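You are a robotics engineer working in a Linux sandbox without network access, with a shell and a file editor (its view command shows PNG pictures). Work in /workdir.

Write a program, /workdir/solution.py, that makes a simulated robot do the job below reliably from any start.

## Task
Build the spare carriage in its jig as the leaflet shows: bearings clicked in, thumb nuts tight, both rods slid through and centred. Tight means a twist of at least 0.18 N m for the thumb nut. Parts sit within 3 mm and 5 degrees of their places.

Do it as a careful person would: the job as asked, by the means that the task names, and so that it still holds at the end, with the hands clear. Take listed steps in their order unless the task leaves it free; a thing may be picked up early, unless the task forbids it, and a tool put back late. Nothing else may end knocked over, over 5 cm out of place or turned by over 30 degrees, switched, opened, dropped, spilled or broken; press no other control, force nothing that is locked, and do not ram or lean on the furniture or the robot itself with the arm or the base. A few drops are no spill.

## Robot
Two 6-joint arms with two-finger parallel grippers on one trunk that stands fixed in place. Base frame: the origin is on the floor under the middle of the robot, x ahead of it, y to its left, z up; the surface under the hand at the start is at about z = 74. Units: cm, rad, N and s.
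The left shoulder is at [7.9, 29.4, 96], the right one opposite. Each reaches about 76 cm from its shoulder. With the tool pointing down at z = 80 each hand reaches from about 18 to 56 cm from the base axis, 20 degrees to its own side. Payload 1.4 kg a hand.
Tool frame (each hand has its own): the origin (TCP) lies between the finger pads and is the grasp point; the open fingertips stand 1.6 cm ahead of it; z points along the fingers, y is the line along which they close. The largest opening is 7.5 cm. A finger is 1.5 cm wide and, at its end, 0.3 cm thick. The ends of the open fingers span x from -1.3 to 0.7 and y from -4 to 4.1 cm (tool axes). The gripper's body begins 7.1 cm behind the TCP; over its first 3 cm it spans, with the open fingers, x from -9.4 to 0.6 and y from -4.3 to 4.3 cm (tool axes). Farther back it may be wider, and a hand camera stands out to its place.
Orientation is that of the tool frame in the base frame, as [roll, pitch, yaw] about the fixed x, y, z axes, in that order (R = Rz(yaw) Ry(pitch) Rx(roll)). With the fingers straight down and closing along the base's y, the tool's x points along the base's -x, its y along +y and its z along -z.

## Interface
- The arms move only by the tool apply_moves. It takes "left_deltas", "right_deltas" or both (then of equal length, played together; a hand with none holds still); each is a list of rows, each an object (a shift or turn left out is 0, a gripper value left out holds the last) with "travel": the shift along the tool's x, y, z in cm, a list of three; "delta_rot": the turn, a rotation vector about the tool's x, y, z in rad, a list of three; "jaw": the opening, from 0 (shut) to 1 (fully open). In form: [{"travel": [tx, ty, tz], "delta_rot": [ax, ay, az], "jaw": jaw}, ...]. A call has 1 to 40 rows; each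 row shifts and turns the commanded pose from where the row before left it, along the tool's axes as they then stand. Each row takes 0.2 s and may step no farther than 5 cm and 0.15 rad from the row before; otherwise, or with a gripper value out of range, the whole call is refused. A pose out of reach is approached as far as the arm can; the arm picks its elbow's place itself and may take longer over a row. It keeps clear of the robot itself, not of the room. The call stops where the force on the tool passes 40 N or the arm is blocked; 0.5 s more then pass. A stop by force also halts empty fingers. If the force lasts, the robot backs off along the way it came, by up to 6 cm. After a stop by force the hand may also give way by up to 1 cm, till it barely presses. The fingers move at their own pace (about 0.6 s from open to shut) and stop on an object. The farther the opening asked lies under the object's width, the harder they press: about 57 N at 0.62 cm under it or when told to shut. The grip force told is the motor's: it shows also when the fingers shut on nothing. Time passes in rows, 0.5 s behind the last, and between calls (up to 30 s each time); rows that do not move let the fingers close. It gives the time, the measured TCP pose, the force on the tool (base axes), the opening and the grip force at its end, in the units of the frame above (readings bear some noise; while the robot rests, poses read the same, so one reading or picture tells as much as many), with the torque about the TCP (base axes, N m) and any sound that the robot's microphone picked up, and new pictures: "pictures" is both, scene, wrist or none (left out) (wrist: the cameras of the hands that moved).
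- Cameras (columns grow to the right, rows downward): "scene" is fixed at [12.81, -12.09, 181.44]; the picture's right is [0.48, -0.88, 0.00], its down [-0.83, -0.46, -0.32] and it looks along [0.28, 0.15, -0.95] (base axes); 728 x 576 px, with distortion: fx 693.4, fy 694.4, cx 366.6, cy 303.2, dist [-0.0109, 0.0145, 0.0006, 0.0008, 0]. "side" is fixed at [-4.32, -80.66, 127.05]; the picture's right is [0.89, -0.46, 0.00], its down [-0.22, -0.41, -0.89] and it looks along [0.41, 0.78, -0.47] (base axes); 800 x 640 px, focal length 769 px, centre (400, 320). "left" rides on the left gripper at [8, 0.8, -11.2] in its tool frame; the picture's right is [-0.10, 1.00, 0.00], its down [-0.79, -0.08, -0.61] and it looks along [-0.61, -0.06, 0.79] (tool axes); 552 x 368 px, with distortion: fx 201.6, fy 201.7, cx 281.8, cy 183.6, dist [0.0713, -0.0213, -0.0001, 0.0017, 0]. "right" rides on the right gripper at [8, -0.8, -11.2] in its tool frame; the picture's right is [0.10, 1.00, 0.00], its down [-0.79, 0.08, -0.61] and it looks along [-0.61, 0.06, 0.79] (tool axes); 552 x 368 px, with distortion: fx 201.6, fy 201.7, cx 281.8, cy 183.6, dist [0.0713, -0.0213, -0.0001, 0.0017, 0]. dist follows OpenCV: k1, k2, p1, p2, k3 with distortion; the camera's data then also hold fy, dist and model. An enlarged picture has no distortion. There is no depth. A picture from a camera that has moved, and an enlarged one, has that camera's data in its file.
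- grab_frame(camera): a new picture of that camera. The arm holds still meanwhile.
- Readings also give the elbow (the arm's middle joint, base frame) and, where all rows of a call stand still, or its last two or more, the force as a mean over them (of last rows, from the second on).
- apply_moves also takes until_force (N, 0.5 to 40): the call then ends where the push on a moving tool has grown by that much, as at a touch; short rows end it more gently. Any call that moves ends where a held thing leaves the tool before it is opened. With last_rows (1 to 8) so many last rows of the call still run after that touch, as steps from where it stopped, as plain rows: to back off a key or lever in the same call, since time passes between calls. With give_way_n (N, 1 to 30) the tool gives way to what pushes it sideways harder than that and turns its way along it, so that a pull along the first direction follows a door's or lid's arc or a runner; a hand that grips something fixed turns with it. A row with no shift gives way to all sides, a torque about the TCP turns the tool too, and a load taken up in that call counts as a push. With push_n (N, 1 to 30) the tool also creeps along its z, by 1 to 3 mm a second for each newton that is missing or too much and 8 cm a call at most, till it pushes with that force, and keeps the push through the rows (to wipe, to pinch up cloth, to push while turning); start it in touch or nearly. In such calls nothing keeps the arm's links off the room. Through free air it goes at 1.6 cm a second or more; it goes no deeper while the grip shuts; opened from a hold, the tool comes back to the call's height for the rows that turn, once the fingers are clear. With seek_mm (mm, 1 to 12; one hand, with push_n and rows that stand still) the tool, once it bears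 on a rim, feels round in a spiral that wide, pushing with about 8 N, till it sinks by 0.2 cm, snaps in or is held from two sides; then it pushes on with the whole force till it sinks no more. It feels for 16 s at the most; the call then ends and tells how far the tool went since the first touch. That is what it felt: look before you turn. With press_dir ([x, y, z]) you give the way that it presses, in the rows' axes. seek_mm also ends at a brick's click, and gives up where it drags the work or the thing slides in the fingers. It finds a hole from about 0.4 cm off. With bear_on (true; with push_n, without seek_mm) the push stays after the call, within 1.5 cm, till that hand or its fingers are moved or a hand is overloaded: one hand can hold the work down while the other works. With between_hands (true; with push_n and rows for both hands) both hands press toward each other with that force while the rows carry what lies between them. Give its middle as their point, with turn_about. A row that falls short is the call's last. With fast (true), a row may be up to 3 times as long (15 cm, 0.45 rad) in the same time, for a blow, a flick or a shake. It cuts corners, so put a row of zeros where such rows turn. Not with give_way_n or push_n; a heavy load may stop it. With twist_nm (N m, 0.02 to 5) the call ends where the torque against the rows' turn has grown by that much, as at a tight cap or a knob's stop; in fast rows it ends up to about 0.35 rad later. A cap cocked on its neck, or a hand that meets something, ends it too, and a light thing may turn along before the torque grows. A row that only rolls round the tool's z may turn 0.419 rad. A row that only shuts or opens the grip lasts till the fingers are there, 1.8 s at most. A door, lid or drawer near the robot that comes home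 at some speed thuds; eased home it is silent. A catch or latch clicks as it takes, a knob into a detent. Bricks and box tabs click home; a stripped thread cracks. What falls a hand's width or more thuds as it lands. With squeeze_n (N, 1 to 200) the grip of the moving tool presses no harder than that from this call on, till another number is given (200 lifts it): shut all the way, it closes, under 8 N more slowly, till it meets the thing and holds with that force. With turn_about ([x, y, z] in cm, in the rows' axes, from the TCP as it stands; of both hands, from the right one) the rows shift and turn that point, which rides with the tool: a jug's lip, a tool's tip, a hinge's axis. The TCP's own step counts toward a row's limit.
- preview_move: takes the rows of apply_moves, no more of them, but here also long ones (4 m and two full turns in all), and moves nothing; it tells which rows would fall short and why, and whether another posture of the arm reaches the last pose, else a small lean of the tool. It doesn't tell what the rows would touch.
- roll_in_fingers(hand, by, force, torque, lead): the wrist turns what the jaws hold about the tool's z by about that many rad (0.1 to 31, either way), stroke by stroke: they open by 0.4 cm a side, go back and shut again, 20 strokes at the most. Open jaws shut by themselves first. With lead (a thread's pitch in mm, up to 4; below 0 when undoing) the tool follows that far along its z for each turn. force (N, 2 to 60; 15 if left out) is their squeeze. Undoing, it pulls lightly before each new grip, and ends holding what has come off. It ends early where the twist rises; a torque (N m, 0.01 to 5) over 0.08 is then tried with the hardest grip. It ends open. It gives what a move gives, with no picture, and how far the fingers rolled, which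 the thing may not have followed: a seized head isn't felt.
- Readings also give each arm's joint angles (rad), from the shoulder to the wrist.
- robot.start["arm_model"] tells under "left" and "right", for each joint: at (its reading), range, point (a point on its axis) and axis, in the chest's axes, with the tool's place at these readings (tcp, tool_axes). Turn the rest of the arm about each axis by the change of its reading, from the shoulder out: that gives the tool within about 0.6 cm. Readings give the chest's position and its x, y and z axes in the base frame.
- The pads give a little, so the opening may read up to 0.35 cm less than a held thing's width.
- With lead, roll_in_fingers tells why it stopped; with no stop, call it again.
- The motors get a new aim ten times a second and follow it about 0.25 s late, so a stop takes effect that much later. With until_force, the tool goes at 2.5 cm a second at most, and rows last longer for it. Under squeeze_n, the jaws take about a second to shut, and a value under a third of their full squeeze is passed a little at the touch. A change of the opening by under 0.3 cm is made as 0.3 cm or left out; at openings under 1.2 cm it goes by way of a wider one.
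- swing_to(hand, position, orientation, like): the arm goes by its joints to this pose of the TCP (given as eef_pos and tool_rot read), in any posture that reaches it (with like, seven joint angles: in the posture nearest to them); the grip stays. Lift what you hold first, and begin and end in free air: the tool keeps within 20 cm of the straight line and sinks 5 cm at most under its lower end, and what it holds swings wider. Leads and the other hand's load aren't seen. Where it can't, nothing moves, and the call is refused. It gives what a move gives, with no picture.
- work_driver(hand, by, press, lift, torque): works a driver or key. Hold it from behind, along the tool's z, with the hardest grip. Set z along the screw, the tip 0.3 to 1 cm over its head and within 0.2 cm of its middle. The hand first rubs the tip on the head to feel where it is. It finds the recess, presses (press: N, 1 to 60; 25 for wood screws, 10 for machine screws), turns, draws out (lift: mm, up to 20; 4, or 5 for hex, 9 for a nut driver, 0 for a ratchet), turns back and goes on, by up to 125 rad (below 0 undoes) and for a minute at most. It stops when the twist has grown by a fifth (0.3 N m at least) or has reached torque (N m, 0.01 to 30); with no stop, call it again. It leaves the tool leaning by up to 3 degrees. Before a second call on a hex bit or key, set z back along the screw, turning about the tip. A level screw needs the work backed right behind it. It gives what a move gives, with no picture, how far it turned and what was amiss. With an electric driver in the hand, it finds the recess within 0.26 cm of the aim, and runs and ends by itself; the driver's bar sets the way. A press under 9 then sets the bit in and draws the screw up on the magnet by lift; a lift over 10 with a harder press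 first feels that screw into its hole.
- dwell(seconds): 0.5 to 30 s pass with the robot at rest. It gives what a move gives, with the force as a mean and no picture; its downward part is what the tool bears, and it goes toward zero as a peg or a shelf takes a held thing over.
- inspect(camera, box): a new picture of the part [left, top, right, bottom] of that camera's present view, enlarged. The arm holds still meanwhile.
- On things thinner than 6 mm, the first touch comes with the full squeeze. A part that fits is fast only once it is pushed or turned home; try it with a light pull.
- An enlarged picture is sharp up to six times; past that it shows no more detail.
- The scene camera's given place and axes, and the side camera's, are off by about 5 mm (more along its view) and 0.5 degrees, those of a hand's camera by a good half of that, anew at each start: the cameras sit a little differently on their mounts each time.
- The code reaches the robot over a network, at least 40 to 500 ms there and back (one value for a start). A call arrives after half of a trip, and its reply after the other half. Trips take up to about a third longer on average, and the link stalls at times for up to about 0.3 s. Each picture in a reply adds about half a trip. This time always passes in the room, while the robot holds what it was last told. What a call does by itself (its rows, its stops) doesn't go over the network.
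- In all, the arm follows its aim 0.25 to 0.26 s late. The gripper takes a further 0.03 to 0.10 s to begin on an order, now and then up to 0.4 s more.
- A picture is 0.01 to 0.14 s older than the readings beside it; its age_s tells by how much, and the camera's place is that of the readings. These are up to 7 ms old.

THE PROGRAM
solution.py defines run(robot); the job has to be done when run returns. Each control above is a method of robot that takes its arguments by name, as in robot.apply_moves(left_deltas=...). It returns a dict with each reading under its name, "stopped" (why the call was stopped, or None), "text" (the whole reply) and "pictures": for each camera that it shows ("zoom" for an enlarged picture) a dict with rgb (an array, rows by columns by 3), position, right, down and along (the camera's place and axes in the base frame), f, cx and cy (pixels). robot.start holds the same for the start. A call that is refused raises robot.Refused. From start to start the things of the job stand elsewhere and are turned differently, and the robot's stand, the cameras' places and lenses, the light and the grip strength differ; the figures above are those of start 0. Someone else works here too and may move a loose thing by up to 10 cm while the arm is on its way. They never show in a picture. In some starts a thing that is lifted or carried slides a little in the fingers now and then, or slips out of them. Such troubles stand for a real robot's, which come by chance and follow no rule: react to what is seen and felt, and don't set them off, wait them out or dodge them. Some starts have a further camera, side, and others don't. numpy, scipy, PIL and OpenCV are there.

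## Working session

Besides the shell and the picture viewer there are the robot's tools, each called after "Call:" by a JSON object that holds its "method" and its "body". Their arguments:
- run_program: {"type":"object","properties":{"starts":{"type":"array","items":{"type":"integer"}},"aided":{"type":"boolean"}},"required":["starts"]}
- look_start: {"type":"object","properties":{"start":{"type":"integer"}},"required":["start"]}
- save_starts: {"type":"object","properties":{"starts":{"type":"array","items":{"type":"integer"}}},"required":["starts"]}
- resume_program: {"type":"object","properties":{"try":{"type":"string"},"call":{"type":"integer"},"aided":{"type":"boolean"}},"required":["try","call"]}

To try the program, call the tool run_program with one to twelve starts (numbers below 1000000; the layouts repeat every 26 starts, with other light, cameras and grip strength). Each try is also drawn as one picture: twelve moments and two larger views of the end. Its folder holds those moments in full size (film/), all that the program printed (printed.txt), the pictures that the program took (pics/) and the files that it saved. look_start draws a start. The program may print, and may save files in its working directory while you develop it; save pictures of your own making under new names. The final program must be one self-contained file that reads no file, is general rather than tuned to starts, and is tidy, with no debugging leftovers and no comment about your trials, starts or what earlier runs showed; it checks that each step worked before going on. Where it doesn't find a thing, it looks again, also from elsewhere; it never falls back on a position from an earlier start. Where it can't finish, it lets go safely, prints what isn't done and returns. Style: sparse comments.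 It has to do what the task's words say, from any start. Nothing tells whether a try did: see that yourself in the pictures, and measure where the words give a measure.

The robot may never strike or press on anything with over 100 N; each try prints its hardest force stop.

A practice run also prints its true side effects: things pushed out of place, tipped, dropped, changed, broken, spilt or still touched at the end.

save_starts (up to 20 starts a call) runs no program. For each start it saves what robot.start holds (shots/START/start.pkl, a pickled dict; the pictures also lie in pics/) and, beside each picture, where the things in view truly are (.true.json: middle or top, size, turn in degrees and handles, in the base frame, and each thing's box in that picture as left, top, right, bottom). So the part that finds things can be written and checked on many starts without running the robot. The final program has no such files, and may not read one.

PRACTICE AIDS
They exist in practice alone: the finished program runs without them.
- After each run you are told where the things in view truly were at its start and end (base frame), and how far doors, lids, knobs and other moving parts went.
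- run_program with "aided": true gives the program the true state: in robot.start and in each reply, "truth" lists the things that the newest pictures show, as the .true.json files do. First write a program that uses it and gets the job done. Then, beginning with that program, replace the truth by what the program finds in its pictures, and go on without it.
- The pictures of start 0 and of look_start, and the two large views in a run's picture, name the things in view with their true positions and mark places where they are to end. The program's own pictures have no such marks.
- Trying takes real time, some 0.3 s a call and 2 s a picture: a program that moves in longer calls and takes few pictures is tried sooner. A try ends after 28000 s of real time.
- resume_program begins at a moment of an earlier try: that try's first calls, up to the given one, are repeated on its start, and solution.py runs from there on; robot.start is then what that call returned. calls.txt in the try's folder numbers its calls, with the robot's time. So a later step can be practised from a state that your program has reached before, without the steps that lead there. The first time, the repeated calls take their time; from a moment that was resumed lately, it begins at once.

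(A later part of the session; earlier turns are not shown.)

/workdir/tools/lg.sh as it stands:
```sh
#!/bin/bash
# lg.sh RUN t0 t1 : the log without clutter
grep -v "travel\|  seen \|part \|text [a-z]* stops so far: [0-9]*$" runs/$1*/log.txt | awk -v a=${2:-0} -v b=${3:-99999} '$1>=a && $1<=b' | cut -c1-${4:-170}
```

Call:
{"method": "run_program", "body": {"starts": [9361,9366,9369,9370,9371,9373,9374,9378,9379,9380,9382,9385]}}

```text
start 9361: the program ran to its end; ended at 1704 s after 979 calls; force stops 0; side effects: none; picture: runs/030_start9361/film.png
truly, at the start (base frame, cm): belt idler middle [62.5, -1.8, 74.7], turned -18.0 degrees; belt idler middle [42.7, 12.9, 74.7], turned -90.0 degrees; belt idler middle [48.9, 18.5, 74.7], turned 154.0 degrees; belt idler middle [38.2, 0.8, 74.7], turned -109.0 degrees; spacer middle [71.2, 21.7, 75.0], turned -76.0 degrees; spacer middle [58.6, 10.5, 75.8], turned -173.0 degrees; guide rod middle [52.4, -43.3, 76.0], turned -65.0 degrees; guide rod middle [56.3, -41.5, 76.0], turned -65.0 degrees; cover plate middle [46.7, 2.1, 75.6], turned -98.0 degrees; linear bearing middle [48.2, 14.5, 74.7], turned -102.0 degrees; linear bearing middle [46.3, -18.4, 74.7], turned 33.0 degrees; linear bearing middle [40.3, 7.3, 74.7], turned 30.0 degrees; linear bearing middle [39.0, -8.3, 74.7], turned -14.0 degrees; thumb nut middle [66.7, 17.1, 75.4], turned 22.0 degrees; thumb nut middle [72.2, 14.1, 74.6], turned -16.0 degrees; carriage base middle [58.2, -15.0, 77.8], turned -90.0 degrees
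truly, at the end (base frame, cm): belt idler middle [59.4, -13.3, 77.3], turned -44.0 degrees; belt idler middle [56.9, -13.3, 77.3], turned -124.0 degrees; belt idler middle [56.9, -16.6, 77.3], turned 109.0 degrees; belt idler middle [59.5, -16.7, 77.3], turned -123.0 degrees; spacer middle [58.2, -19.7, 77.3], turned -129.0 degrees; spacer middle [58.1, -10.2, 77.3], turned 148.0 degrees; guide rod middle [54.0, -15.1, 77.3], turned 90.0 degrees; guide rod middle [62.4, -15.1, 77.3], turned 90.0 degrees; cover plate middle [58.2, -15.0, 78.5], turned -90.0 degrees; linear bearing middle [54.0, -18.5, 77.4], turned -90.0 degrees; linear bearing middle [62.4, -11.4, 77.4], turned 91.0 degrees; linear bearing middle [54.0, -11.3, 77.4], turned -90.0 degrees; linear bearing middle [62.4, -18.6, 77.4], turned -90.0 degrees; thumb nut middle [58.2, -19.8, 79.4], turned -48.0 degrees; thumb nut middle [58.2, -10.2, 79.4], turned -47.0 degrees; rod rest middle [54.4, -42.4, 75.0], turned -65.0 degrees
done at 1704 s

start 9366: the program ran to its end; ended at 2059 s after 976 calls; force stops 0; side effects: none; picture: runs/030_start9366/film.png
truly, at the start (base frame, cm): belt idler middle [71.6, 18.3, 74.7], turned 16.0 degrees; belt idler middle [33.6, 31.1, 74.7], turned 72.0 degrees; belt idler middle [42.6, 18.9, 74.7], turned -176.0 degrees; belt idler middle [48.9, 11.7, 74.7], turned 86.0 degrees; spacer middle [64.9, 29.6, 75.0], turned -108.0 degrees; spacer middle [35.0, 9.4, 75.0], turned 66.0 degrees; guide rod middle [49.1, -22.1, 76.0], turned -94.0 degrees; guide rod middle [53.5, -22.4, 76.0], turned -94.0 degrees; cover plate middle [36.5, 19.9, 75.6], turned -87.0 degrees; linear bearing middle [42.6, 26.1, 74.7], turned 111.0 degrees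; linear bearing middle [36.8, 4.7, 74.7], turned -72.0 degrees; linear bearing middle [65.6, 16.4, 74.7], turned -175.0 degrees; linear bearing middle [34.9, -4.1, 74.7], turned -139.0 degrees; thumb nut middle [62.8, 10.5, 74.6], turned -112.0 degrees; thumb nut middle [39.5, 38.2, 74.6], turned -107.0 degrees; plate rest middle [36.5, 19.9, 74.7], turned -87.0 degrees
truly, at the end (base frame, cm): belt idler middle [51.9, 1.7, 77.3], turned 11.0 degrees; belt idler middle [51.9, -1.6, 77.3], turned 50.0 degrees; belt idler middle [54.5, -1.7, 77.3], turned 171.0 degrees; belt idler middle [54.5, 1.7, 77.3], turned 72.0 degrees; spacer middle [53.1, -4.8, 77.3], turned -144.0 degrees; spacer middle [53.2, 4.8, 77.3], turned 72.0 degrees; guide rod middle [49.0, 0.1, 77.3], turned -90.0 degrees; guide rod middle [57.4, 0.0, 77.3], turned -90.0 degrees; cover plate middle [53.1, 0.1, 78.5], turned -90.0 degrees; linear bearing middle [49.0, -3.5, 77.4], turned 90.0 degrees; linear bearing middle [57.4, -3.6, 77.4], turned -90.0 degrees; linear bearing middle [57.4, 3.6, 77.4], turned 90.0 degrees; linear bearing middle [49.0, 3.7, 77.4], turned -90.0 degrees; thumb nut middle [53.2, 4.8, 79.4], turned -116.0 degrees; thumb nut middle [53.2, -4.8, 79.4], turned 107.0 degrees; plate rest middle [36.6, 19.9, 74.7], turned -87.0 degrees
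done at 2058 s

start 9369: the program ran to its end; ended at 2304 s after 1248 calls; force stops 0; side effects: none; picture: runs/030_start9369/film.png
truly, at the start (base frame, cm): belt idler middle [43.6, 27.3, 74.7], turned 22.0 degrees; belt idler middle [42.0, -5.0, 74.7], turned -129.0 degrees; belt idler middle [37.8, -0.9, 74.7], turned -147.0 degrees; belt idler middle [46.4, -4.0, 74.7], turned -38.0 degrees; spacer middle [37.1, 12.4, 75.0], turned 160.0 degrees; spacer middle [40.1, 3.7, 75.0], turned 68.0 degrees; guide rod middle [42.8, -18.6, 76.0], turned -85.0 degrees; guide rod middle [47.2, -18.2, 76.0], turned -85.0 degrees; cover plate middle [44.0, 15.5, 75.6], turned -77.0 degrees; linear bearing middle [75.8, 38.2, 74.7], turned 137.0 degrees; linear bearing middle [56.5, 11.0, 75.2], turned -95.0 degrees; linear bearing middle [54.7, 27.0, 75.5], turned 123.0 degrees; linear bearing middle [52.1, 42.3, 74.7], turned 167.0 degrees; thumb nut middle [70.9, 28.7, 74.6], turned -25.0 degrees; thumb nut middle [68.5, 10.8, 74.6], turned -110.0 degrees; rod rest middle [45.0, -18.4, 75.0], turned -85.0 degrees
truly, at the end (base frame, cm): belt idler middle [56.9, -1.7, 77.3], turned 15.0 degrees; belt idler middle [59.5, -1.7, 77.3], turned -130.0 degrees; belt idler middle [56.9, 1.8, 77.3], turned -125.0 degrees; belt idler middle [59.5, 1.7, 77.3], turned -38.0 degrees; spacer middle [58.2, -4.8, 77.3], turned 152.0 degrees; spacer middle [58.3, 4.8, 77.3], turned 78.0 degrees; guide rod middle [54.0, 0.0, 77.3], turned -90.0 degrees; guide rod middle [62.4, 0.1, 77.3], turned -90.0 degrees; cover plate middle [58.2, 0.1, 78.5], turned -90.0 degrees; linear bearing middle [54.0, -3.6, 77.4], turned -90.0 degrees; linear bearing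 middle [62.4, -3.6, 77.4], turned -90.0 degrees; linear bearing middle [62.4, 3.6, 77.4], turned 90.0 degrees; linear bearing middle [54.0, 3.6, 77.4], turned 90.0 degrees; thumb nut middle [58.2, -4.8, 79.4], turned -68.0 degrees; thumb nut middle [58.2, 4.8, 79.4], turned -138.0 degrees; rod rest middle [45.0, -18.4, 75.0], turned -85.0 degrees
done at 2304 s

start 9370: the program ran to its end; ended at 2029 s after 1313 calls; force stops 1, the hardest at 40 N; side effects: none; picture: runs/030_start9370/film.png
truly, at the start (base frame, cm): belt idler middle [48.8, 21.0, 74.7], turned 176.0 degrees; belt idler middle [50.0, 37.1, 74.7], turned 92.0 degrees; belt idler middle [79.0, 31.5, 74.7], turned -163.0 degrees; belt idler middle [45.0, -5.6, 74.7], turned 63.0 degrees; spacer middle [42.0, 6.5, 75.0], turned -45.0 degrees; spacer middle [70.0, 13.9, 75.0], turned 104.0 degrees; guide rod middle [46.7, -22.7, 76.0], turned -83.0 degrees; guide rod middle [51.0, -22.2, 76.0], turned -83.0 degrees; cover plate middle [41.9, 22.9, 75.6], turned -96.0 degrees; linear bearing middle [49.4, 28.5, 74.7], turned 52.0 degrees; linear bearing middle [72.2, 27.2, 74.7], turned -49.0 degrees; linear bearing middle [56.2, 23.2, 75.8], turned -26.0 degrees; linear bearing middle [40.8, -3.8, 74.7], turned 150.0 degrees; thumb nut middle [46.0, 36.0, 74.6], turned 84.0 degrees; thumb nut middle [44.8, 11.0, 74.6], turned -129.0 degrees; plate rest middle [41.9, 22.9, 74.7], turned -96.0 degrees
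truly, at the end (base frame, cm): belt idler middle [59.5, 6.7, 77.3], turned 157.0 degrees; belt idler middle [56.9, 6.7, 77.3], turned 55.0 degrees; belt idler middle [56.8, 3.3, 77.3], turned -153.0 degrees; belt idler middle [59.4, 3.3, 77.3], turned 100.0 degrees; spacer middle [58.0, 0.2, 77.3], turned -54.0 degrees; spacer middle [58.3, 9.8, 77.3], turned 79.0 degrees; guide rod middle [54.0, 5.0, 77.3], turned -91.0 degrees; guide rod middle [62.4, 4.8, 77.3], turned -91.0 degrees; cover plate middle [48.3, 0.1, 74.3], turned -90.0 degrees; linear bearing middle [54.0, 8.7, 77.4], turned 89.0 degrees; linear bearing middle [53.9, 1.5, 77.4], turned -91.0 degrees; linear bearing middle [62.4, 8.5, 77.4], turned -91.0 degrees; linear bearing middle [62.3, 1.3, 77.4], turned -91.0 degrees; thumb nut middle [58.1, 0.2, 79.4], turned 78.0 degrees; thumb nut middle [58.3, 9.8, 79.4], turned 167.0 degrees; plate rest middle [41.9, 22.9, 74.7], turned -96.0 degrees
STUCK no cover could be fetched at 1059 s
done at 2029 s

start 9371: the program ran to its end; ended at 1806 s after 1168 calls; force stops 0; side effects: none; picture: runs/030_start9371/film.png
truly, at the start (base frame, cm): belt idler middle [59.9, 11.1, 75.5], turned -57.0 degrees; belt idler middle [52.3, 6.0, 74.7], turned 118.0 degrees; belt idler middle [78.6, 22.3, 74.7], turned -93.0 degrees; belt idler middle [42.8, -1.5, 74.7], turned -95.0 degrees; spacer middle [44.9, 2.7, 75.0], turned -47.0 degrees; spacer middle [70.2, 4.2, 75.0], turned -81.0 degrees; guide rod middle [41.3, -28.7, 76.0], turned -77.0 degrees; guide rod middle [45.6, -27.7, 76.0], turned -77.0 degrees; cover plate middle [41.3, 13.6, 75.6], turned -86.0 degrees; linear bearing middle [70.3, 9.5, 74.7], turned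 45.0 degrees; linear bearing middle [55.1, 14.8, 75.5], turned -56.0 degrees; linear bearing middle [54.2, 37.2, 74.7], turned 161.0 degrees; linear bearing middle [45.4, -14.4, 74.7], turned -141.0 degrees; thumb nut middle [47.5, 22.3, 74.6], turned 77.0 degrees; thumb nut middle [46.4, 31.3, 74.6], turned 38.0 degrees; rod rest middle [43.5, -28.2, 75.0], turned -77.0 degrees
truly, at the end (base frame, cm): belt idler middle [56.9, -3.3, 77.3], turned -47.0 degrees; belt idler middle [59.5, -3.3, 77.3], turned 78.0 degrees; belt idler middle [56.9, -6.7, 77.3], turned -105.0 degrees; belt idler middle [59.5, -6.7, 77.3], turned -114.0 degrees; spacer middle [58.1, -9.7, 77.3], turned -85.0 degrees; spacer middle [58.2, -0.2, 77.3], turned -105.0 degrees; guide rod middle [54.0, -5.1, 77.3], turned 89.0 degrees; guide rod middle [62.4, -5.0, 77.3], turned 89.0 degrees; cover plate middle [58.2, -5.0, 78.5], turned -91.0 degrees; linear bearing middle [62.4, -1.5, 77.4], turned 89.0 degrees; linear bearing middle [54.0, -1.3, 77.4], turned -91.0 degrees; linear bearing middle [53.9, -8.5, 77.4], turned 89.0 degrees; linear bearing middle [62.3, -8.7, 77.4], turned -90.0 degrees; thumb nut middle [58.3, -0.2, 79.4], turned 141.0 degrees; thumb nut middle [58.1, -9.8, 79.4], turned 1.0 degrees; rod rest middle [43.6, -28.1, 75.0], turned -78.0 degrees
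done at 1806 s

start 9373: the program ran to its end; ended at 1582 s after 809 calls; force stops 0; side effects: none; picture: runs/030_start9373/film.png
truly, at the start (base frame, cm): belt idler middle [59.1, 3.7, 74.7], turned -127.0 degrees; belt idler middle [34.3, 40.7, 74.7], turned 22.0 degrees; belt idler middle [53.8, 29.2, 75.5], turned 7.0 degrees; belt idler middle [38.8, -12.5, 74.7], turned 19.0 degrees; spacer middle [62.9, 22.8, 75.0], turned 85.0 degrees; spacer middle [52.5, 10.9, 75.0], turned -175.0 degrees; guide rod middle [37.3, -28.5, 76.0], turned -75.0 degrees; guide rod middle [41.6, -27.3, 76.0], turned -75.0 degrees; cover plate middle [34.2, 17.0, 75.6], turned -90.0 degrees; linear bearing middle [46.8, 10.7, 74.7], turned 147.0 degrees; linear bearing middle [25.7, 14.9, 74.7], turned 102.0 degrees; linear bearing middle [37.3, 30.6, 74.7], turned -94.0 degrees; linear bearing middle [33.3, 30.1, 74.7], turned -13.0 degrees; thumb nut middle [40.7, 12.1, 74.6], turned -25.0 degrees; thumb nut middle [57.1, 9.1, 74.6], turned 118.0 degrees; plate rest middle [34.2, 17.0, 74.7], turned -90.0 degrees
truly, at the end (base frame, cm): belt idler middle [49.5, 1.7, 77.3], turned -153.0 degrees; belt idler middle [46.9, -1.7, 77.3], turned -141.0 degrees; belt idler middle [46.9, 1.7, 77.3], turned -128.0 degrees; belt idler middle [49.5, -1.7, 77.3], turned 13.0 degrees; spacer middle [48.2, -4.8, 77.3], turned 49.0 degrees; spacer middle [48.3, 4.8, 77.3], turned 176.0 degrees; guide rod middle [44.0, 0.0, 77.3], turned 90.0 degrees; guide rod middle [52.4, -0.2, 77.3], turned 90.0 degrees; cover plate middle [48.2, 0.0, 78.5], turned -91.0 degrees; linear bearing middle [52.5, 3.6, 77.4], turned 90.0 degrees; linear bearing middle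 [44.0, -3.5, 77.4], turned 89.0 degrees; linear bearing middle [52.4, -3.6, 77.4], turned -90.0 degrees; linear bearing middle [44.1, 3.7, 77.4], turned -90.0 degrees; thumb nut middle [48.2, -4.8, 79.4], turned -57.0 degrees; thumb nut middle [48.3, 4.8, 79.4], turned 75.0 degrees; rod rest middle [39.4, -27.9, 75.0], turned -75.0 degrees
done at 1582 s

start 9374: the program ran to its end; ended at 1747 s after 1085 calls; force stops 0; side effects: none; picture: runs/030_start9374/film.png
truly, at the start (base frame, cm): belt idler middle [64.5, 1.5, 74.7], turned 91.0 degrees; belt idler middle [55.6, 11.6, 75.5], turned 174.0 degrees; belt idler middle [50.6, 3.2, 74.7], turned 153.0 degrees; belt idler middle [50.9, 9.5, 74.7], turned -66.0 degrees; spacer middle [54.1, 32.6, 75.0], turned -148.0 degrees; spacer middle [67.3, 24.1, 75.8], turned -37.0 degrees; guide rod middle [45.3, -37.1, 76.0], turned -62.0 degrees; guide rod middle [49.2, -35.1, 76.0], turned -62.0 degrees; cover plate middle [44.2, 7.0, 75.6], turned -90.0 degrees; linear bearing middle [40.5, 17.7, 74.7], turned -93.0 degrees; linear bearing middle [45.9, 16.7, 74.7], turned -20.0 degrees; linear bearing middle [71.3, 26.5, 74.7], turned 134.0 degrees; linear bearing middle [41.6, -9.3, 74.7], turned 134.0 degrees; thumb nut middle [65.9, 6.5, 75.4], turned -135.0 degrees; thumb nut middle [78.6, 15.3, 74.6], turned 83.0 degrees; plate rest middle [44.2, 7.0, 74.7], turned -90.0 degrees
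truly, at the end (base frame, cm): belt idler middle [59.5, -8.3, 77.3], turned 107.0 degrees; belt idler middle [56.9, -11.7, 77.3], turned 144.0 degrees; belt idler middle [59.5, -11.7, 77.3], turned 148.0 degrees; belt idler middle [56.9, -8.3, 77.3], turned -101.0 degrees; spacer middle [58.2, -5.2, 77.3], turned 172.0 degrees; spacer middle [58.2, -14.8, 77.3], turned -48.0 degrees; guide rod middle [54.0, -10.0, 77.3], turned 90.0 degrees; guide rod middle [62.4, -10.1, 77.3], turned 90.0 degrees; cover plate middle [58.2, -10.0, 78.5], turned -90.0 degrees; linear bearing middle [54.0, -6.3, 77.4], turned -90.0 degrees; linear bearing middle [62.4, -13.6, 77.4], turned -89.0 degrees; linear bearing middle [54.0, -13.5, 77.4], turned 90.0 degrees; linear bearing middle [62.4, -6.4, 77.4], turned 91.0 degrees; thumb nut middle [58.3, -5.2, 79.4], turned -141.0 degrees; thumb nut middle [58.2, -14.8, 79.4], turned 21.0 degrees; rod rest middle [47.3, -36.1, 75.0], turned -62.0 degrees
done at 1746 s

start 9378: the program ran to its end; ended at 2501 s after 1398 calls; force stops 0; side effects: pc rod0 is still touched; picture: runs/030_start9378/film.png
truly, at the start (base frame, cm): belt idler middle [64.5, 21.7, 74.8], turned 89.0 degrees; belt idler middle [67.6, 25.1, 74.7], turned 173.0 degrees; belt idler middle [57.8, 4.1, 74.7], turned 24.0 degrees; belt idler middle [37.3, -9.2, 74.7], turned -40.0 degrees; spacer middle [52.6, 1.3, 75.0], turned 95.0 degrees; spacer middle [32.3, -11.0, 75.0], turned -108.0 degrees; guide rod middle [46.9, -33.9, 76.0], turned -92.0 degrees; guide rod middle [51.3, -34.1, 76.0], turned -92.0 degrees; cover plate middle [42.1, 9.0, 75.6], turned -89.0 degrees; linear bearing middle [58.9, 18.9, 75.5], turned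 -126.0 degrees; linear bearing middle [33.2, 17.3, 74.7], turned 147.0 degrees; linear bearing middle [44.9, 22.2, 74.7], turned 107.0 degrees; linear bearing middle [48.6, 1.6, 74.7], turned -100.0 degrees; thumb nut middle [38.7, -1.5, 74.6], turned -54.0 degrees; thumb nut middle [33.9, 21.9, 74.6], turned -127.0 degrees; carriage base middle [53.2, -10.0, 77.8], turned -90.0 degrees
truly, at the end (base frame, cm): belt idler middle [52.0, -8.3, 77.3], turned -100.0 degrees; belt idler middle [51.9, -11.7, 77.3], turned 149.0 degrees; belt idler middle [54.5, -8.2, 77.3], turned 108.0 degrees; belt idler middle [54.5, -11.7, 77.3], turned -40.0 degrees; spacer middle [53.3, -5.2, 77.3], turned 102.0 degrees; spacer middle [53.2, -14.8, 77.3], turned -124.0 degrees; guide rod middle [57.2, -23.9, 77.1], turned 91.0 degrees; guide rod middle [57.6, -11.9, 77.3], turned 96.0 degrees; cover plate middle [53.2, -10.0, 78.5], turned -90.0 degrees; linear bearing middle [57.5, -10.7, 77.2], turned -84.0 degrees; linear bearing middle [49.0, -6.4, 77.4], turned 90.0 degrees; linear bearing middle [49.1, -13.6, 77.4], turned -90.0 degrees; linear bearing middle [57.8, 2.4, 74.8], turned -92.0 degrees; thumb nut middle [53.2, -5.2, 79.4], turned -131.0 degrees; thumb nut middle [53.3, -14.8, 79.4], turned -166.0 degrees; rod rest middle [49.1, -34.0, 75.0], turned -92.0 degrees
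A bearing was heard to pop; it has been pressed down again, but did not click.
RuntimeError: too long at 2501 s

start 9379: the program ran to its end; ended at 1791 s after 1117 calls; force stops 0; side effects: none; picture: runs/030_start9379/film.png
truly, at the start (base frame, cm): belt idler middle [69.4, 29.1, 74.7], turned -88.0 degrees; belt idler middle [55.2, 44.3, 74.7], turned 115.0 degrees; belt idler middle [27.2, 38.0, 74.7], turned 138.0 degrees; belt idler middle [37.1, 18.4, 74.7], turned 169.0 degrees; spacer middle [43.6, 31.7, 75.8], turned 167.0 degrees; spacer middle [37.4, 27.4, 75.0], turned 20.0 degrees; guide rod middle [36.7, -11.8, 76.0], turned -124.0 degrees; guide rod middle [40.3, -14.3, 76.0], turned -124.0 degrees; cover plate middle [29.7, 22.8, 75.6], turned -83.0 degrees; linear bearing middle [57.1, 26.5, 75.5], turned 155.0 degrees; linear bearing middle [58.1, 48.6, 74.7], turned 98.0 degrees; linear bearing middle [33.2, 0.3, 74.7], turned 12.0 degrees; linear bearing middle [33.3, 6.4, 74.7], turned 148.0 degrees; thumb nut middle [38.3, 41.2, 74.6], turned 133.0 degrees; thumb nut middle [51.9, 16.5, 74.6], turned 106.0 degrees; plate rest middle [29.7, 22.8, 74.7], turned -83.0 degrees
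truly, at the end (base frame, cm): belt idler middle [49.5, 3.4, 77.3], turned -122.0 degrees; belt idler middle [46.9, 3.4, 77.3], turned 91.0 degrees; belt idler middle [46.9, 6.8, 77.3], turned -23.0 degrees; belt idler middle [49.6, 6.8, 77.3], turned 83.0 degrees; spacer middle [48.3, 0.3, 77.3], turned 107.0 degrees; spacer middle [48.2, 9.9, 77.3], turned -2.0 degrees; guide rod middle [44.7, 4.5, 77.7], turned -96.0 degrees; guide rod middle [52.4, 4.9, 77.3], turned -90.0 degrees; cover plate middle [48.2, 5.1, 78.5], turned -90.0 degrees; linear bearing middle [57.1, 26.5, 75.5], turned 155.0 degrees; linear bearing middle [44.0, 8.6, 77.4], turned 89.0 degrees; linear bearing middle [52.5, 1.5, 77.4], turned 91.0 degrees; linear bearing middle [52.4, 8.7, 77.4], turned -89.0 degrees; thumb nut middle [48.3, 0.2, 79.4], turned 19.0 degrees; thumb nut middle [48.2, 9.8, 79.4], turned 90.0 degrees; plate rest middle [29.7, 22.8, 74.7], turned -83.0 degrees
STUCK no bearing could be found at 551 s
STUCK a rod could not be centred at 1780 s
done at 1791 s

start 9380: the program ran to its end; ended at 1758 s after 849 calls; force stops 0; side effects: none; picture: runs/030_start9380/film.png
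truly, at the start (base frame, cm): belt idler middle [44.8, 5.6, 74.7], turned -102.0 degrees; belt idler middle [42.9, 13.4, 74.7], turned 146.0 degrees; belt idler middle [54.1, 4.8, 75.5], turned 72.0 degrees; belt idler middle [57.9, -1.4, 74.7], turned -35.0 degrees; spacer middle [67.4, -4.7, 75.0], turned 1.0 degrees; spacer middle [42.4, 26.0, 75.0], turned 144.0 degrees; guide rod middle [39.8, -35.8, 76.0], turned -91.0 degrees; guide rod middle [44.2, -35.9, 76.0], turned -91.0 degrees; cover plate middle [37.4, -4.3, 75.6], turned -94.0 degrees; linear bearing middle [39.8, 6.3, 74.7], turned -40.0 degrees; linear bearing middle [58.5, 20.9, 75.5], turned 65.0 degrees; linear bearing middle [43.8, -16.3, 74.7], turned 32.0 degrees; linear bearing middle [41.3, -22.1, 74.7], turned -34.0 degrees; thumb nut middle [65.8, -14.1, 74.6], turned 94.0 degrees; thumb nut middle [30.6, 1.6, 74.6], turned -27.0 degrees; plate rest middle [37.4, -4.3, 74.7], turned -94.0 degrees
truly, at the end (base frame, cm): belt idler middle [51.9, -13.3, 77.3], turned -128.0 degrees; belt idler middle [51.9, -16.7, 77.3], turned 102.0 degrees; belt idler middle [54.5, -16.7, 77.3], turned 72.0 degrees; belt idler middle [54.5, -13.3, 77.3], turned -50.0 degrees; spacer middle [53.2, -10.2, 77.3], turned 42.0 degrees; spacer middle [53.1, -19.7, 77.3], turned 92.0 degrees; guide rod middle [49.0, -15.0, 77.3], turned 90.0 degrees; guide rod middle [57.4, -15.1, 77.3], turned 90.0 degrees; cover plate middle [53.2, -14.9, 78.5], turned 90.0 degrees; linear bearing middle [49.0, -11.4, 77.4], turned -90.0 degrees; linear bearing middle [49.0, -18.6, 77.4], turned 90.0 degrees; linear bearing middle [57.4, -11.4, 77.4], turned 91.0 degrees; linear bearing middle [57.4, -18.6, 77.4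], turned -91.0 degrees; thumb nut middle [53.2, -10.2, 79.4], turned 128.0 degrees; thumb nut middle [53.2, -19.8, 79.4], turned 144.0 degrees; rod rest middle [42.0, -35.8, 75.0], turned -91.0 degrees
done at 1758 s

start 9382: the program ran to its end; ended at 1790 s after 1025 calls; force stops 0; side effects: none; picture: runs/030_start9382/film.png
truly, at the start (base frame, cm): belt idler middle [45.2, 41.0, 74.7], turned -174.0 degrees; belt idler middle [50.9, 35.3, 75.5], turned 41.0 degrees; belt idler middle [39.6, 31.6, 74.7], turned 37.0 degrees; belt idler middle [33.7, 6.8, 74.7], turned -103.0 degrees; spacer middle [54.8, 44.7, 75.0], turned -93.0 degrees; spacer middle [55.2, 22.9, 75.8], turned 33.0 degrees; guide rod middle [37.4, -19.4, 76.0], turned -94.0 degrees; guide rod middle [41.7, -19.7, 76.0], turned -94.0 degrees; cover plate middle [37.8, 19.6, 75.6], turned -90.0 degrees; linear bearing middle [43.5, 14.5, 74.7], turned 73.0 degrees; linear bearing middle [70.6, 23.2, 74.7], turned -76.0 degrees; linear bearing middle [46.8, 30.7, 74.7], turned -166.0 degrees; linear bearing middle [70.3, 30.8, 74.7], turned -127.0 degrees; thumb nut middle [77.4, 22.5, 74.6], turned 54.0 degrees; thumb nut middle [33.5, 33.8, 74.6], turned 135.0 degrees; plate rest middle [37.8, 19.6, 74.7], turned -90.0 degrees
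truly, at the end (base frame, cm): belt idler middle [51.9, 3.2, 77.3], turned 148.0 degrees; belt idler middle [51.9, 6.6, 77.3], turned 6.0 degrees; belt idler middle [54.5, 3.3, 77.3], turned 4.0 degrees; belt idler middle [54.5, 6.7, 77.3], turned -88.0 degrees; spacer middle [53.2, 0.2, 77.3], turned -143.0 degrees; spacer middle [53.1, 9.8, 77.3], turned 9.0 degrees; guide rod middle [49.0, 4.9, 77.3], turned -90.0 degrees; guide rod middle [57.4, 5.0, 77.3], turned -90.0 degrees; cover plate middle [53.1, 5.0, 78.5], turned -89.0 degrees; linear bearing middle [57.3, 8.6, 77.4], turned 91.0 degrees; linear bearing middle [57.4, 1.4, 77.4], turned -90.0 degrees; linear bearing middle [48.9, 8.5, 77.4], turned 90.0 degrees; linear bearing middle [49.0, 1.3, 77.4], turned -89.0 degrees; thumb nut middle [53.1, 9.8, 79.4], turned 26.0 degrees; thumb nut middle [53.2, 0.2, 79.4], turned 83.0 degrees; plate rest middle [37.8, 19.6, 74.7], turned -90.0 degrees
done at 1790 s

start 9385: the program ran to its end; ended at 1736 s after 940 calls; force stops 0; side effects: none; picture: runs/030_start9385/film.png
truly, at the start (base frame, cm): belt idler middle [60.1, 25.4, 75.5], turned 40.0 degrees; belt idler middle [57.4, 37.1, 74.8], turned -179.0 degrees; belt idler middle [41.6, -12.9, 74.7], turned 166.0 degrees; belt idler middle [72.1, 41.1, 74.7], turned -63.0 degrees; spacer middle [36.1, -3.7, 75.0], turned 13.0 degrees; spacer middle [42.6, 31.8, 75.0], turned 60.0 degrees; guide rod middle [48.1, -27.2, 76.0], turned -126.0 degrees; guide rod middle [51.7, -29.8, 76.0], turned -126.0 degrees; cover plate middle [38.4, 22.6, 75.6], turned -89.0 degrees; linear bearing middle [65.2, 21.4, 74.7], turned -153.0 degrees; linear bearing middle [33.5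, 11.7, 74.7], turned -31.0 degrees; linear bearing middle [32.3, 17.8, 74.7], turned 137.0 degrees; linear bearing middle [42.5, -1.6, 74.7], turned 159.0 degrees; thumb nut middle [40.3, 11.1, 74.6], turned 86.0 degrees; thumb nut middle [56.7, 12.7, 74.6], turned -102.0 degrees; rod rest middle [49.9, -28.5, 75.0], turned -126.0 degrees
truly, at the end (base frame, cm): belt idler middle [54.5, -1.7, 77.3], turned 11.0 degrees; belt idler middle [51.9, 1.7, 77.3], turned -35.0 degrees; belt idler middle [54.5, 1.7, 77.3], turned -171.0 degrees; belt idler middle [51.9, -1.7, 77.3], turned -71.0 degrees; spacer middle [53.3, 4.8, 77.3], turned 42.0 degrees; spacer middle [53.1, -4.7, 77.3], turned 15.0 degrees; guide rod middle [57.4, 0.0, 77.3], turned -90.0 degrees; guide rod middle [49.0, 0.0, 77.3], turned -90.0 degrees; cover plate middle [53.2, 0.1, 78.5], turned -90.0 degrees; linear bearing middle [57.4, -3.6, 77.4], turned -91.0 degrees; linear bearing middle [49.0, 3.6, 77.4], turned 90.0 degrees; linear bearing middle [49.0, -3.6, 77.4], turned 90.0 degrees; linear bearing middle [57.4, 3.6, 77.4], turned -90.0 degrees; thumb nut middle [53.2, -4.8, 79.4], turned 55.0 degrees; thumb nut middle [53.2, 4.8, 79.4], turned -96.0 degrees; plate rest middle [38.4, 22.6, 74.7], turned -89.0 degrees
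done at 1736 s
```

```bash
cd /workdir && cp -r src src_v30; grep -n "CHECKPOINT\|STUCK\|SETBACK\|NOT DONE" runs/030_start9370/log.txt | sed -n '28,50p' | cut -c1-120; t0=$(grep "CHECKPOINT cover" runs/030_start9370/log.txt | awk '{print $1}'); ./tools/lg.sh 030_start9370 $t0 1060 170 | head -120
```

```text
306:   547 c407 CHECKPOINT spacer call 407
317:   575 c422 CHECKPOINT held call 422
328:   595 c438 CHECKPOINT let go call 438
331:   595 c440 CHECKPOINT cover call 440
343:   615 c455 CHECKPOINT held call 455
379:   665 c502 SETBACK stopped in row 4 (right hand): the force on the tool passed its limit at 40 N (the readings are 
542:  1059 c721 STUCK no cover could be fetched
544:  1070 c725 CHECKPOINT nut call 725
556:  1094 c740 CHECKPOINT held call 740
568:  1119 c758 CHECKPOINT let go call 758
629:  1396 c894 CHECKPOINT nut call 894
638:  1416 c906 CHECKPOINT held call 906
649:  1439 c921 CHECKPOINT let go call 921
723:  1750 c1104 CHECKPOINT rod call 1104
733:  1776 c1119 CHECKPOINT held call 1119
756:  1816 c1149 CHECKPOINT let go call 1149
809:  1890 c1211 CHECKPOINT rod call 1211
818:  1907 c1223 CHECKPOINT held call 1223
841:  1946 c1253 CHECKPOINT let go call 1253
886:  2022 c1312 CHECKPOINT end call 1312
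   595 c438 CHECKPOINT let go call 438
   595 c439 sight right doubt 0.07 sup 0.83 917 [ 0.18  0.12 -0.09 -0.11 -0.25 -0.1 ]
   595 c440 seen at spacer [0.96 0.51 0.4 ] 162 [-0.05 -0.01  0.03  0.78 -0.81  0.49]
   595 c440 CHECKPOINT cover call 440
   595 c440 plan cover [43.22 24.14 75.65] [0. 0. 1.] right margin 1.00 merit 2.16 z [ 0.07  0.76 -0.64] y [-1.    0.09  0.  ]
   601 c443 refit cover [0.16 0.63 0.63 0.63 0.63 0.63] 377 own 0.91 254 [-0.28  0.45  0.23  0.45 -0.12 -0.2 ]
   601 c444 refit cover [0.54 0.51 0.53 0.54 0.51 0.54] 538 own 0.78 360 [-0.01 -0.02  0.23  0.45 -0.09  0.03]
   601 c444 plan cover [42.93 24.57 75.65] [0. 0. 1.] right margin 1.00 merit 2.08 z [ 0.07  0.76 -0.64] y [-1.   0.1  0. ]
   606 c447 refit cover [0.52 0.52 0.52 0.52 0.52 0.52] 606 own 0.74 422 [-0.13  0.02 -0.12  0.42  0.02  0.12]
   611 c452 at grip [ 0.02 -0.   -0.1 ]
   613 c453 shut 4.90 of 5.00
   615 c455 held cover 0.97 362 1 [-0.09 -0.03  0.11  0.76 -0.39  0.34] w 4.90
   615 c455 CHECKPOINT held call 455
   620 c457 sight right doubt 0.08 sup 0.86 1121 [-0.18 -0.23  0.03  0.07 -0.15 -0.45]
   620 c458 held cover 0.98 361 1 [ 0.01 -0.01 -0.   -0.19  0.03 -0.11] w 4.90
   622 c460 held cover 0.98 363 1 [-0.    0.    0.    0.01  0.   -0.01] w 4.90
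   622 c461 register [0.81] 2144 [-0.08 -0.03 -0.04  0.06  0.16  0.14]
   622 c461 line up [ 0.43  0.24 -0.85]
   623 c463 held cover 0.98 362 1 [ 0.    0.   -0.    0.01  0.01  0.01] w 4.90
   623 c464 register [0.83] 2186 [-0.04 -0.03  0.02 -0.01  0.02  0.02]
   623 c464 line up [-0.27 -0.06 -1.15]
   629 c469 lined [0.08 0.26 0.09]
   631 c470   feel 0 -0.13 0.06 0.49 lead 0.15 [-5.2, -1.9, 1.3]
   633 c471   feel 0 0.10 -0.30 -0.26 lead 0.13 [14.0, 4.8, 0.6]
   635 c472   feel 0.10 0.08 -0.01 -0.23 lead 0.36 [-13.2, -4.8, 1.8]
   637 c473   feel -0.10 0.38 -0.48 -0.42 lead 0.20 [-13.1, -3.1, 1.0]
   640 c476 held cover 0.99 369 1 [-0.03  0.01 -0.05 -0.09 -0.56  0.04] w 4.90
   640 c477 register [0.82] 2139 [-0.07  0.02  0.13 -0.08  0.09  0.07]
   640 c477 line up [ 0.16  0.32 -1.55]
   641 c479 held cover 0.96 370 1 [-0.01 -0.    0.02 -0.06  0.   -0.05] w 4.90
   641 c480 register [0.81] 2067 [ 0.1   0.1  -0.03  0.28  0.01  0.1 ]
   641 c480 line up [-0.15  0.15 -1.84]
   648 c486 lined [0.28 0.05 0.37]
   650 c487   feel 0 -0.02 0.05 0.32 lead 0.15 [-14.4, -4.3, 0.8]
   651 c488   feel 0 0.15 -0.35 -0.16 lead 0.09 [13.9, 5.0, 0.7]
   654 c489   feel 0.10 0.13 0.01 -0.22 lead 0.31 [-12.8, -5.2, 2.3]
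   655 c490   feel -0.10 0.47 -0.54 -0.32 lead 0.10 [-10.6, -3.4, 2.6]
   658 c493 held cover 0.98 370 1 [-0.02  0.01 -0.05 -0.06 -0.42  0.02] w 4.90
   658 c494 register [0.3 0.7] 1991 [ 0.39  0.04  0.01 -0.15  0.06 -0.23]
   658 c494 line up [ 0.28  0.46 -2.87]
   660 c496 held cover 0.97 371 1 [-0.01 -0.    0.01 -0.03  0.   -0.02] w 4.90
   660 c497 register [0.82] 2029 [ 0.02  0.13  0.03  0.14 -0.    0.19]
   660 c497 line up [-0.49  0.01 -2.54]
   662 c499 held cover 0.96 370 1 [-0.    0.01  0.    0.05  0.    0.03] w 4.90
   662 c500 register [0.56 0.56] 2111 [ 0.23 -0.01 -0.05 -0.14 -0.04 -0.11]
   662 c500 line up [ 0.51  0.22 -0.46]
   665 c501    text right stopped in row 4 (right hand): the force on the tool passed its limit at 40 N (the readings are from after the stop); the commanded pose is now 
   665 c502 SETBACK stopped in row 4 (right hand): the force on the tool passed its limit at 40 N (the readings are from after the stop); the commanded pose is now the me
   670 c506 held cover 0.97 376 1 [-0.04  0.   -0.06 -0.1  -0.7   0.02] w 4.90
   670 c506 stage [40.69 -0.77 75.94] [0.04 0.04 1.  ]
   682 c511 plan cover [45.18  3.68 74.25] [-0. -0.  1.] right margin 1.00 merit 1.65 z [ 0.59  0.49 -0.64] y [-0.7   0.71 -0.1 ]
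   685 c513 refit cover [0.91] 356 own 0.90 356 [-0.12 -0.17  0.41  0.18 -0.09 -0.31]
   685 c514 refit cover [0.86] 398 own 0.86 399 [-0.    0.01  0.41  0.18 -0.09  0.03]
   685 c514 plan cover [45.06  3.53 74.25] [-0.  0.  1.] right margin 1.00 merit 1.64 z [ 0.59  0.49 -0.64] y [-0.7   0.71 -0.1 ]
   688 c517 refit cover [0.89] 413 own 0.89 412 [-0.09  0.06 -0.12  0.2  -0.08  0.13]
   691 c519 at grip [ 0.    0.01 -0.14]
   695 c521 shut 0.00 of 5.00
   698 c523 plan cover [44.97  3.59 74.25] [-0. -0.  1.] left margin 1.00 merit 1.64 z [ 0.4   0.51 -0.76] y [-0.7   0.71  0.1 ]
   711 c527 refit cover [0.18 0.11 0.19 0.1  0.2  0.1 ] 315 own 0.19 315 [-0.34 -0.29 -0.02 -0.09 -0.18  9.69]
   711 c528 refit cover [0.12 0.11 0.11 0.12 0.1  0.1 ] 329 own 0.13 327 [-0.07 -0.37 -0.02 -0.09 -0.07  6.16]
   738 c548 large cover 0.77 [46.75  2.25 74.5 ] [0.54 0.84 0.  ]
   738 c548 plan cover [46.75  2.25 74.25] [0. 0. 1.] right margin 1.00 merit 1.63 z [ 0.47  0.61 -0.64] y [-0.83  0.54 -0.1 ]
   748 c550 glimpse 0.60 224 [0.31 0.48 0.33]
   748 c550 refit cover [0.94] 330 own 0.94 330 [ 0.08  0.03  0.4   0.05 -0.1  -0.48]
   748 c551 refit cover [0.92] 342 own 0.92 342 [-0.01 -0.    0.39  0.04 -0.14  0.  ]
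   748 c551 plan cover [46.82  2.28 74.25] [0. 0. 1.] right margin 1.00 merit 1.62 z [ 0.48  0.6  -0.64] y [-0.83  0.55 -0.1 ]
   751 c554 refit cover [0.89] 398 own 0.89 398 [-0.1   0.05 -0.17  0.15 -0.03  0.14]
   754 c556 at grip [ 0.02 -0.05  0.01]
   756 c557 shut 0.00 of 5.00
   759 c559 plan cover [46.72  2.34 74.25] [0. 0. 1.] left margin 1.00 merit 1.63 z [-0.29 -0.58 -0.76] y [ 0.83 -0.55  0.1 ]
   776 c563 glimpse 0.92 248 [ 0.01 -0.26  0.17]
   776 c563 refit cover [0.05 0.13 0.13 0.11 0.07 0.11] 347 own 0.14 350 [ 0.63 -0.62  0.01  0.13 -0.05  3.06]
   776 c564 refit cover [0.05 0.14 0.13 0.11 0.12 0.1 ] 350 own 0.14 349 [ 0.63 -0.65 -0.    0.13  0.03  3.18]
   806 c584 large cover 0.73 [48.5  1.5 74.5] [0.21 0.98 0.  ]
   806 c584 plan cover [48.5   1.5  74.25] [0. 0. 1.] left margin 1.00 merit 1.68 z [-0.06 -0.65 -0.76] y [ 0.97 -0.21  0.1 ]
   823 c588 glimpse 0.67 443 [-0.04 -0.41  0.05]
   823 c588 refit cover [0.9] 344 own 0.88 345 [ 0.1  -0.27 -0.02 -0.44 -0.16 -1.31]
   823 c589 refit cover [0.88] 346 own 0.88 346 [ 0.01 -0.01 -0.01 -0.45 -0.19  0.  ]
   823 c589 plan cover [48.62  1.22 74.25] [0. 0. 1.] left margin 1.00 merit 1.66 z [-0.07 -0.64 -0.76] y [ 0.97 -0.23  0.1 ]
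   827 c592 refit cover [0.88] 331 own 0.89 331 [-0.03  0.03 -0.02 -0.46 -0.17  0.05]
   830 c595 at grip [ 0.12 -0.05  0.02]
   833 c596 shut 0.00 of 5.00
   836 c598 plan cover [48.59  1.25 74.25] [0. 0. 1.] right margin 1.00 merit 1.59 z [ 0.24  0.73 -0.64] y [-0.97  0.23 -0.1 ]
   854 c603 glimpse 0.68 303 [0.03 0.25 0.2 ]
   854 c603 refit cover [0.1  0.2  0.21 0.09 0.92] 290 own 0.91 291 [-0.53 -0.23 -0.01  0.01 -0.19 13.11]
   854 c604 refit cover [0.93] 291 own 0.93 292 [-0.   -0.02 -0.    0.01 -0.16 -0.01]
   854 c604 plan cover [48.05  1.01 74.25] [0. 0. 1.] right margin 1.00 merit 1.25 z [ 0.08  0.71 -0.7 ] y [-0.99  0.   -0.1 ]
   857 c606 glimpse 0.80 268 [ 0.09  0.09 -0.05]
   857 c606 refit cover [0.94] 336 own 0.94 335 [-0.05 -0.26  0.06 -0.   -0.1   0.11]
   857 c607 refit cover [0.96] 335 own 0.96 335 [ 0.    0.    0.06 -0.01 -0.1  -0.02]
   857 c607 plan cover [48.01  0.75 74.25] [0. 0. 1.] right margin 1.00 merit 1.43 z [ 0.07  0.71 -0.7 ] y [-0.99  0.   -0.1 ]
   861 c610 refit cover [0.92] 413 own 0.92 414 [-0.1   0.09 -0.12 -0.    0.05  0.08]
   864 c612 at grip [ 0.01  0.05 -0.1 ]
   866 c613 shut 0.00 of 5.00
   870 c615 plan cover [47.91  0.84 74.25] [0. 0. 1.] left margin 1.00 merit 1.61 z [ 0.07 -0.77 -0.64] y [0.99 0.   0.1 ]
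   886 c619 glimpse 0.78 509 [ 0.19 -0.59 -0.12]
   886 c619 refit cover [0.05 0.1  0.09 0.08 0.78 0.08] 277 own 0.78 280 [-0.11  1.58  0.17 -0.42 -0.31 23.03]
   886 c620 refit cover [0.77 0.78 0.78 0.78 0.77 0.77] 277 own 0.77 278 [ 0.01 -0.01  0.15 -0.35 -0.28  0.02]
   886 c620 plan cover [47.81  2.41 74.25] [0. 0. 1.] left margin 1.00 merit 1.40 z [ 0.35 -0.62 -0.7 ] y [0.91 0.39 0.1 ]
   892 c622 glimpse 0.56 394 [-0.12  0.11 -0.06]
   892 c622 refit cover [0.87] 352 own 0.85 353 [-0.08  0.09 -0.02 -0.39 -0.09  0.04]
   892 c623 refit cover [0.85] 366 own 0.85 366 [ 0.01 -0.   -0.01 -0.41 -0.11  0.  ]
   892 c623 plan cover [47.74  2.49 74.25] [0. 0. 1.] left margin 1.00 merit 1.73 z [ 0.35 -0.62 -0.7 ] y [0.91 0.39 0.1 ]
   895 c626 refit cover [0.88] 362 own 0.88 362 [ 0.08  0.02  0.03 -0.4  -0.3   0.08]
   900 c630 at grip [-0.01  0.03  0.03]
   902 c631 shut 0.00 of 5.00
   905 c633 plan cover [47.83  2.51 74.25] [0. 0. 1.] left margin 1.00 merit 1.56 z [ 0.28 -0.42 -0.86] y [0.91 0.39 0.1 ]
   908 c635 glimpse 0.52 293 [ 0.08 -0.35  0.06]
   908 c635 refit cover [0.05 0.07 0.07 0.07 0.06 0.07] 334 own 0.07 334 [-0.38  0.42  0.07 -0.04 -0.03  0.89]
   908 c636 refit cover [0.04 0.07 0.07 0.16 0.06 0.16] 239 own 0.16 260 [ 1.37 -1.07  0.2   0.01 -0.01 -5.23]
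   936 c656 large cover 0.80 [47.75  1.5  74.5 ] [-0.05  1.    0.  ]
   936 c656 plan cover [47.75  1.5  74.25] [0. 0. 1.] left margin 1.00 merit 1.52 z [ 0.12 -0.49 -0.86] y [0.99 0.05 0.1 ]
   952 c660 glimpse 0.63 320 [ 0.16 -0.68 -0.2 ]
   952 c660 refit cover [0.96] 306 own 0.96 306 [-0.06  0.06  0.24 -0.47 -0.22 -2.13]
   952 c661 refit cover [0.96] 319 own 0.97 318 [ 0.01  0.    0.24 -0.47 -0.24  0.02]
   952 c661 plan cover [47.7   1.56 74.25] [0. 0. 1.] left margin 1.00 merit 1.41 z [ 0.1  -0.5  -0.86] y [0.99 0.02 0.1 ]
   956 c664 refit cover [0.93] 356 own 0.92 356 [-0.01 -0.   -0.02 -0.47 -0.25  0.01]
   962 c669 at grip [ 0.07 -0.02 -0.  ]
   964 c670 shut 0.00 of 5.00
   968 c672 plan cover [47.69  1.56 74.25] [0. 0. 1.] left margin 1.00 merit 1.38 z [ 0.08 -0.76 -0.64] y [0.99 0.02 0.1 ]
```

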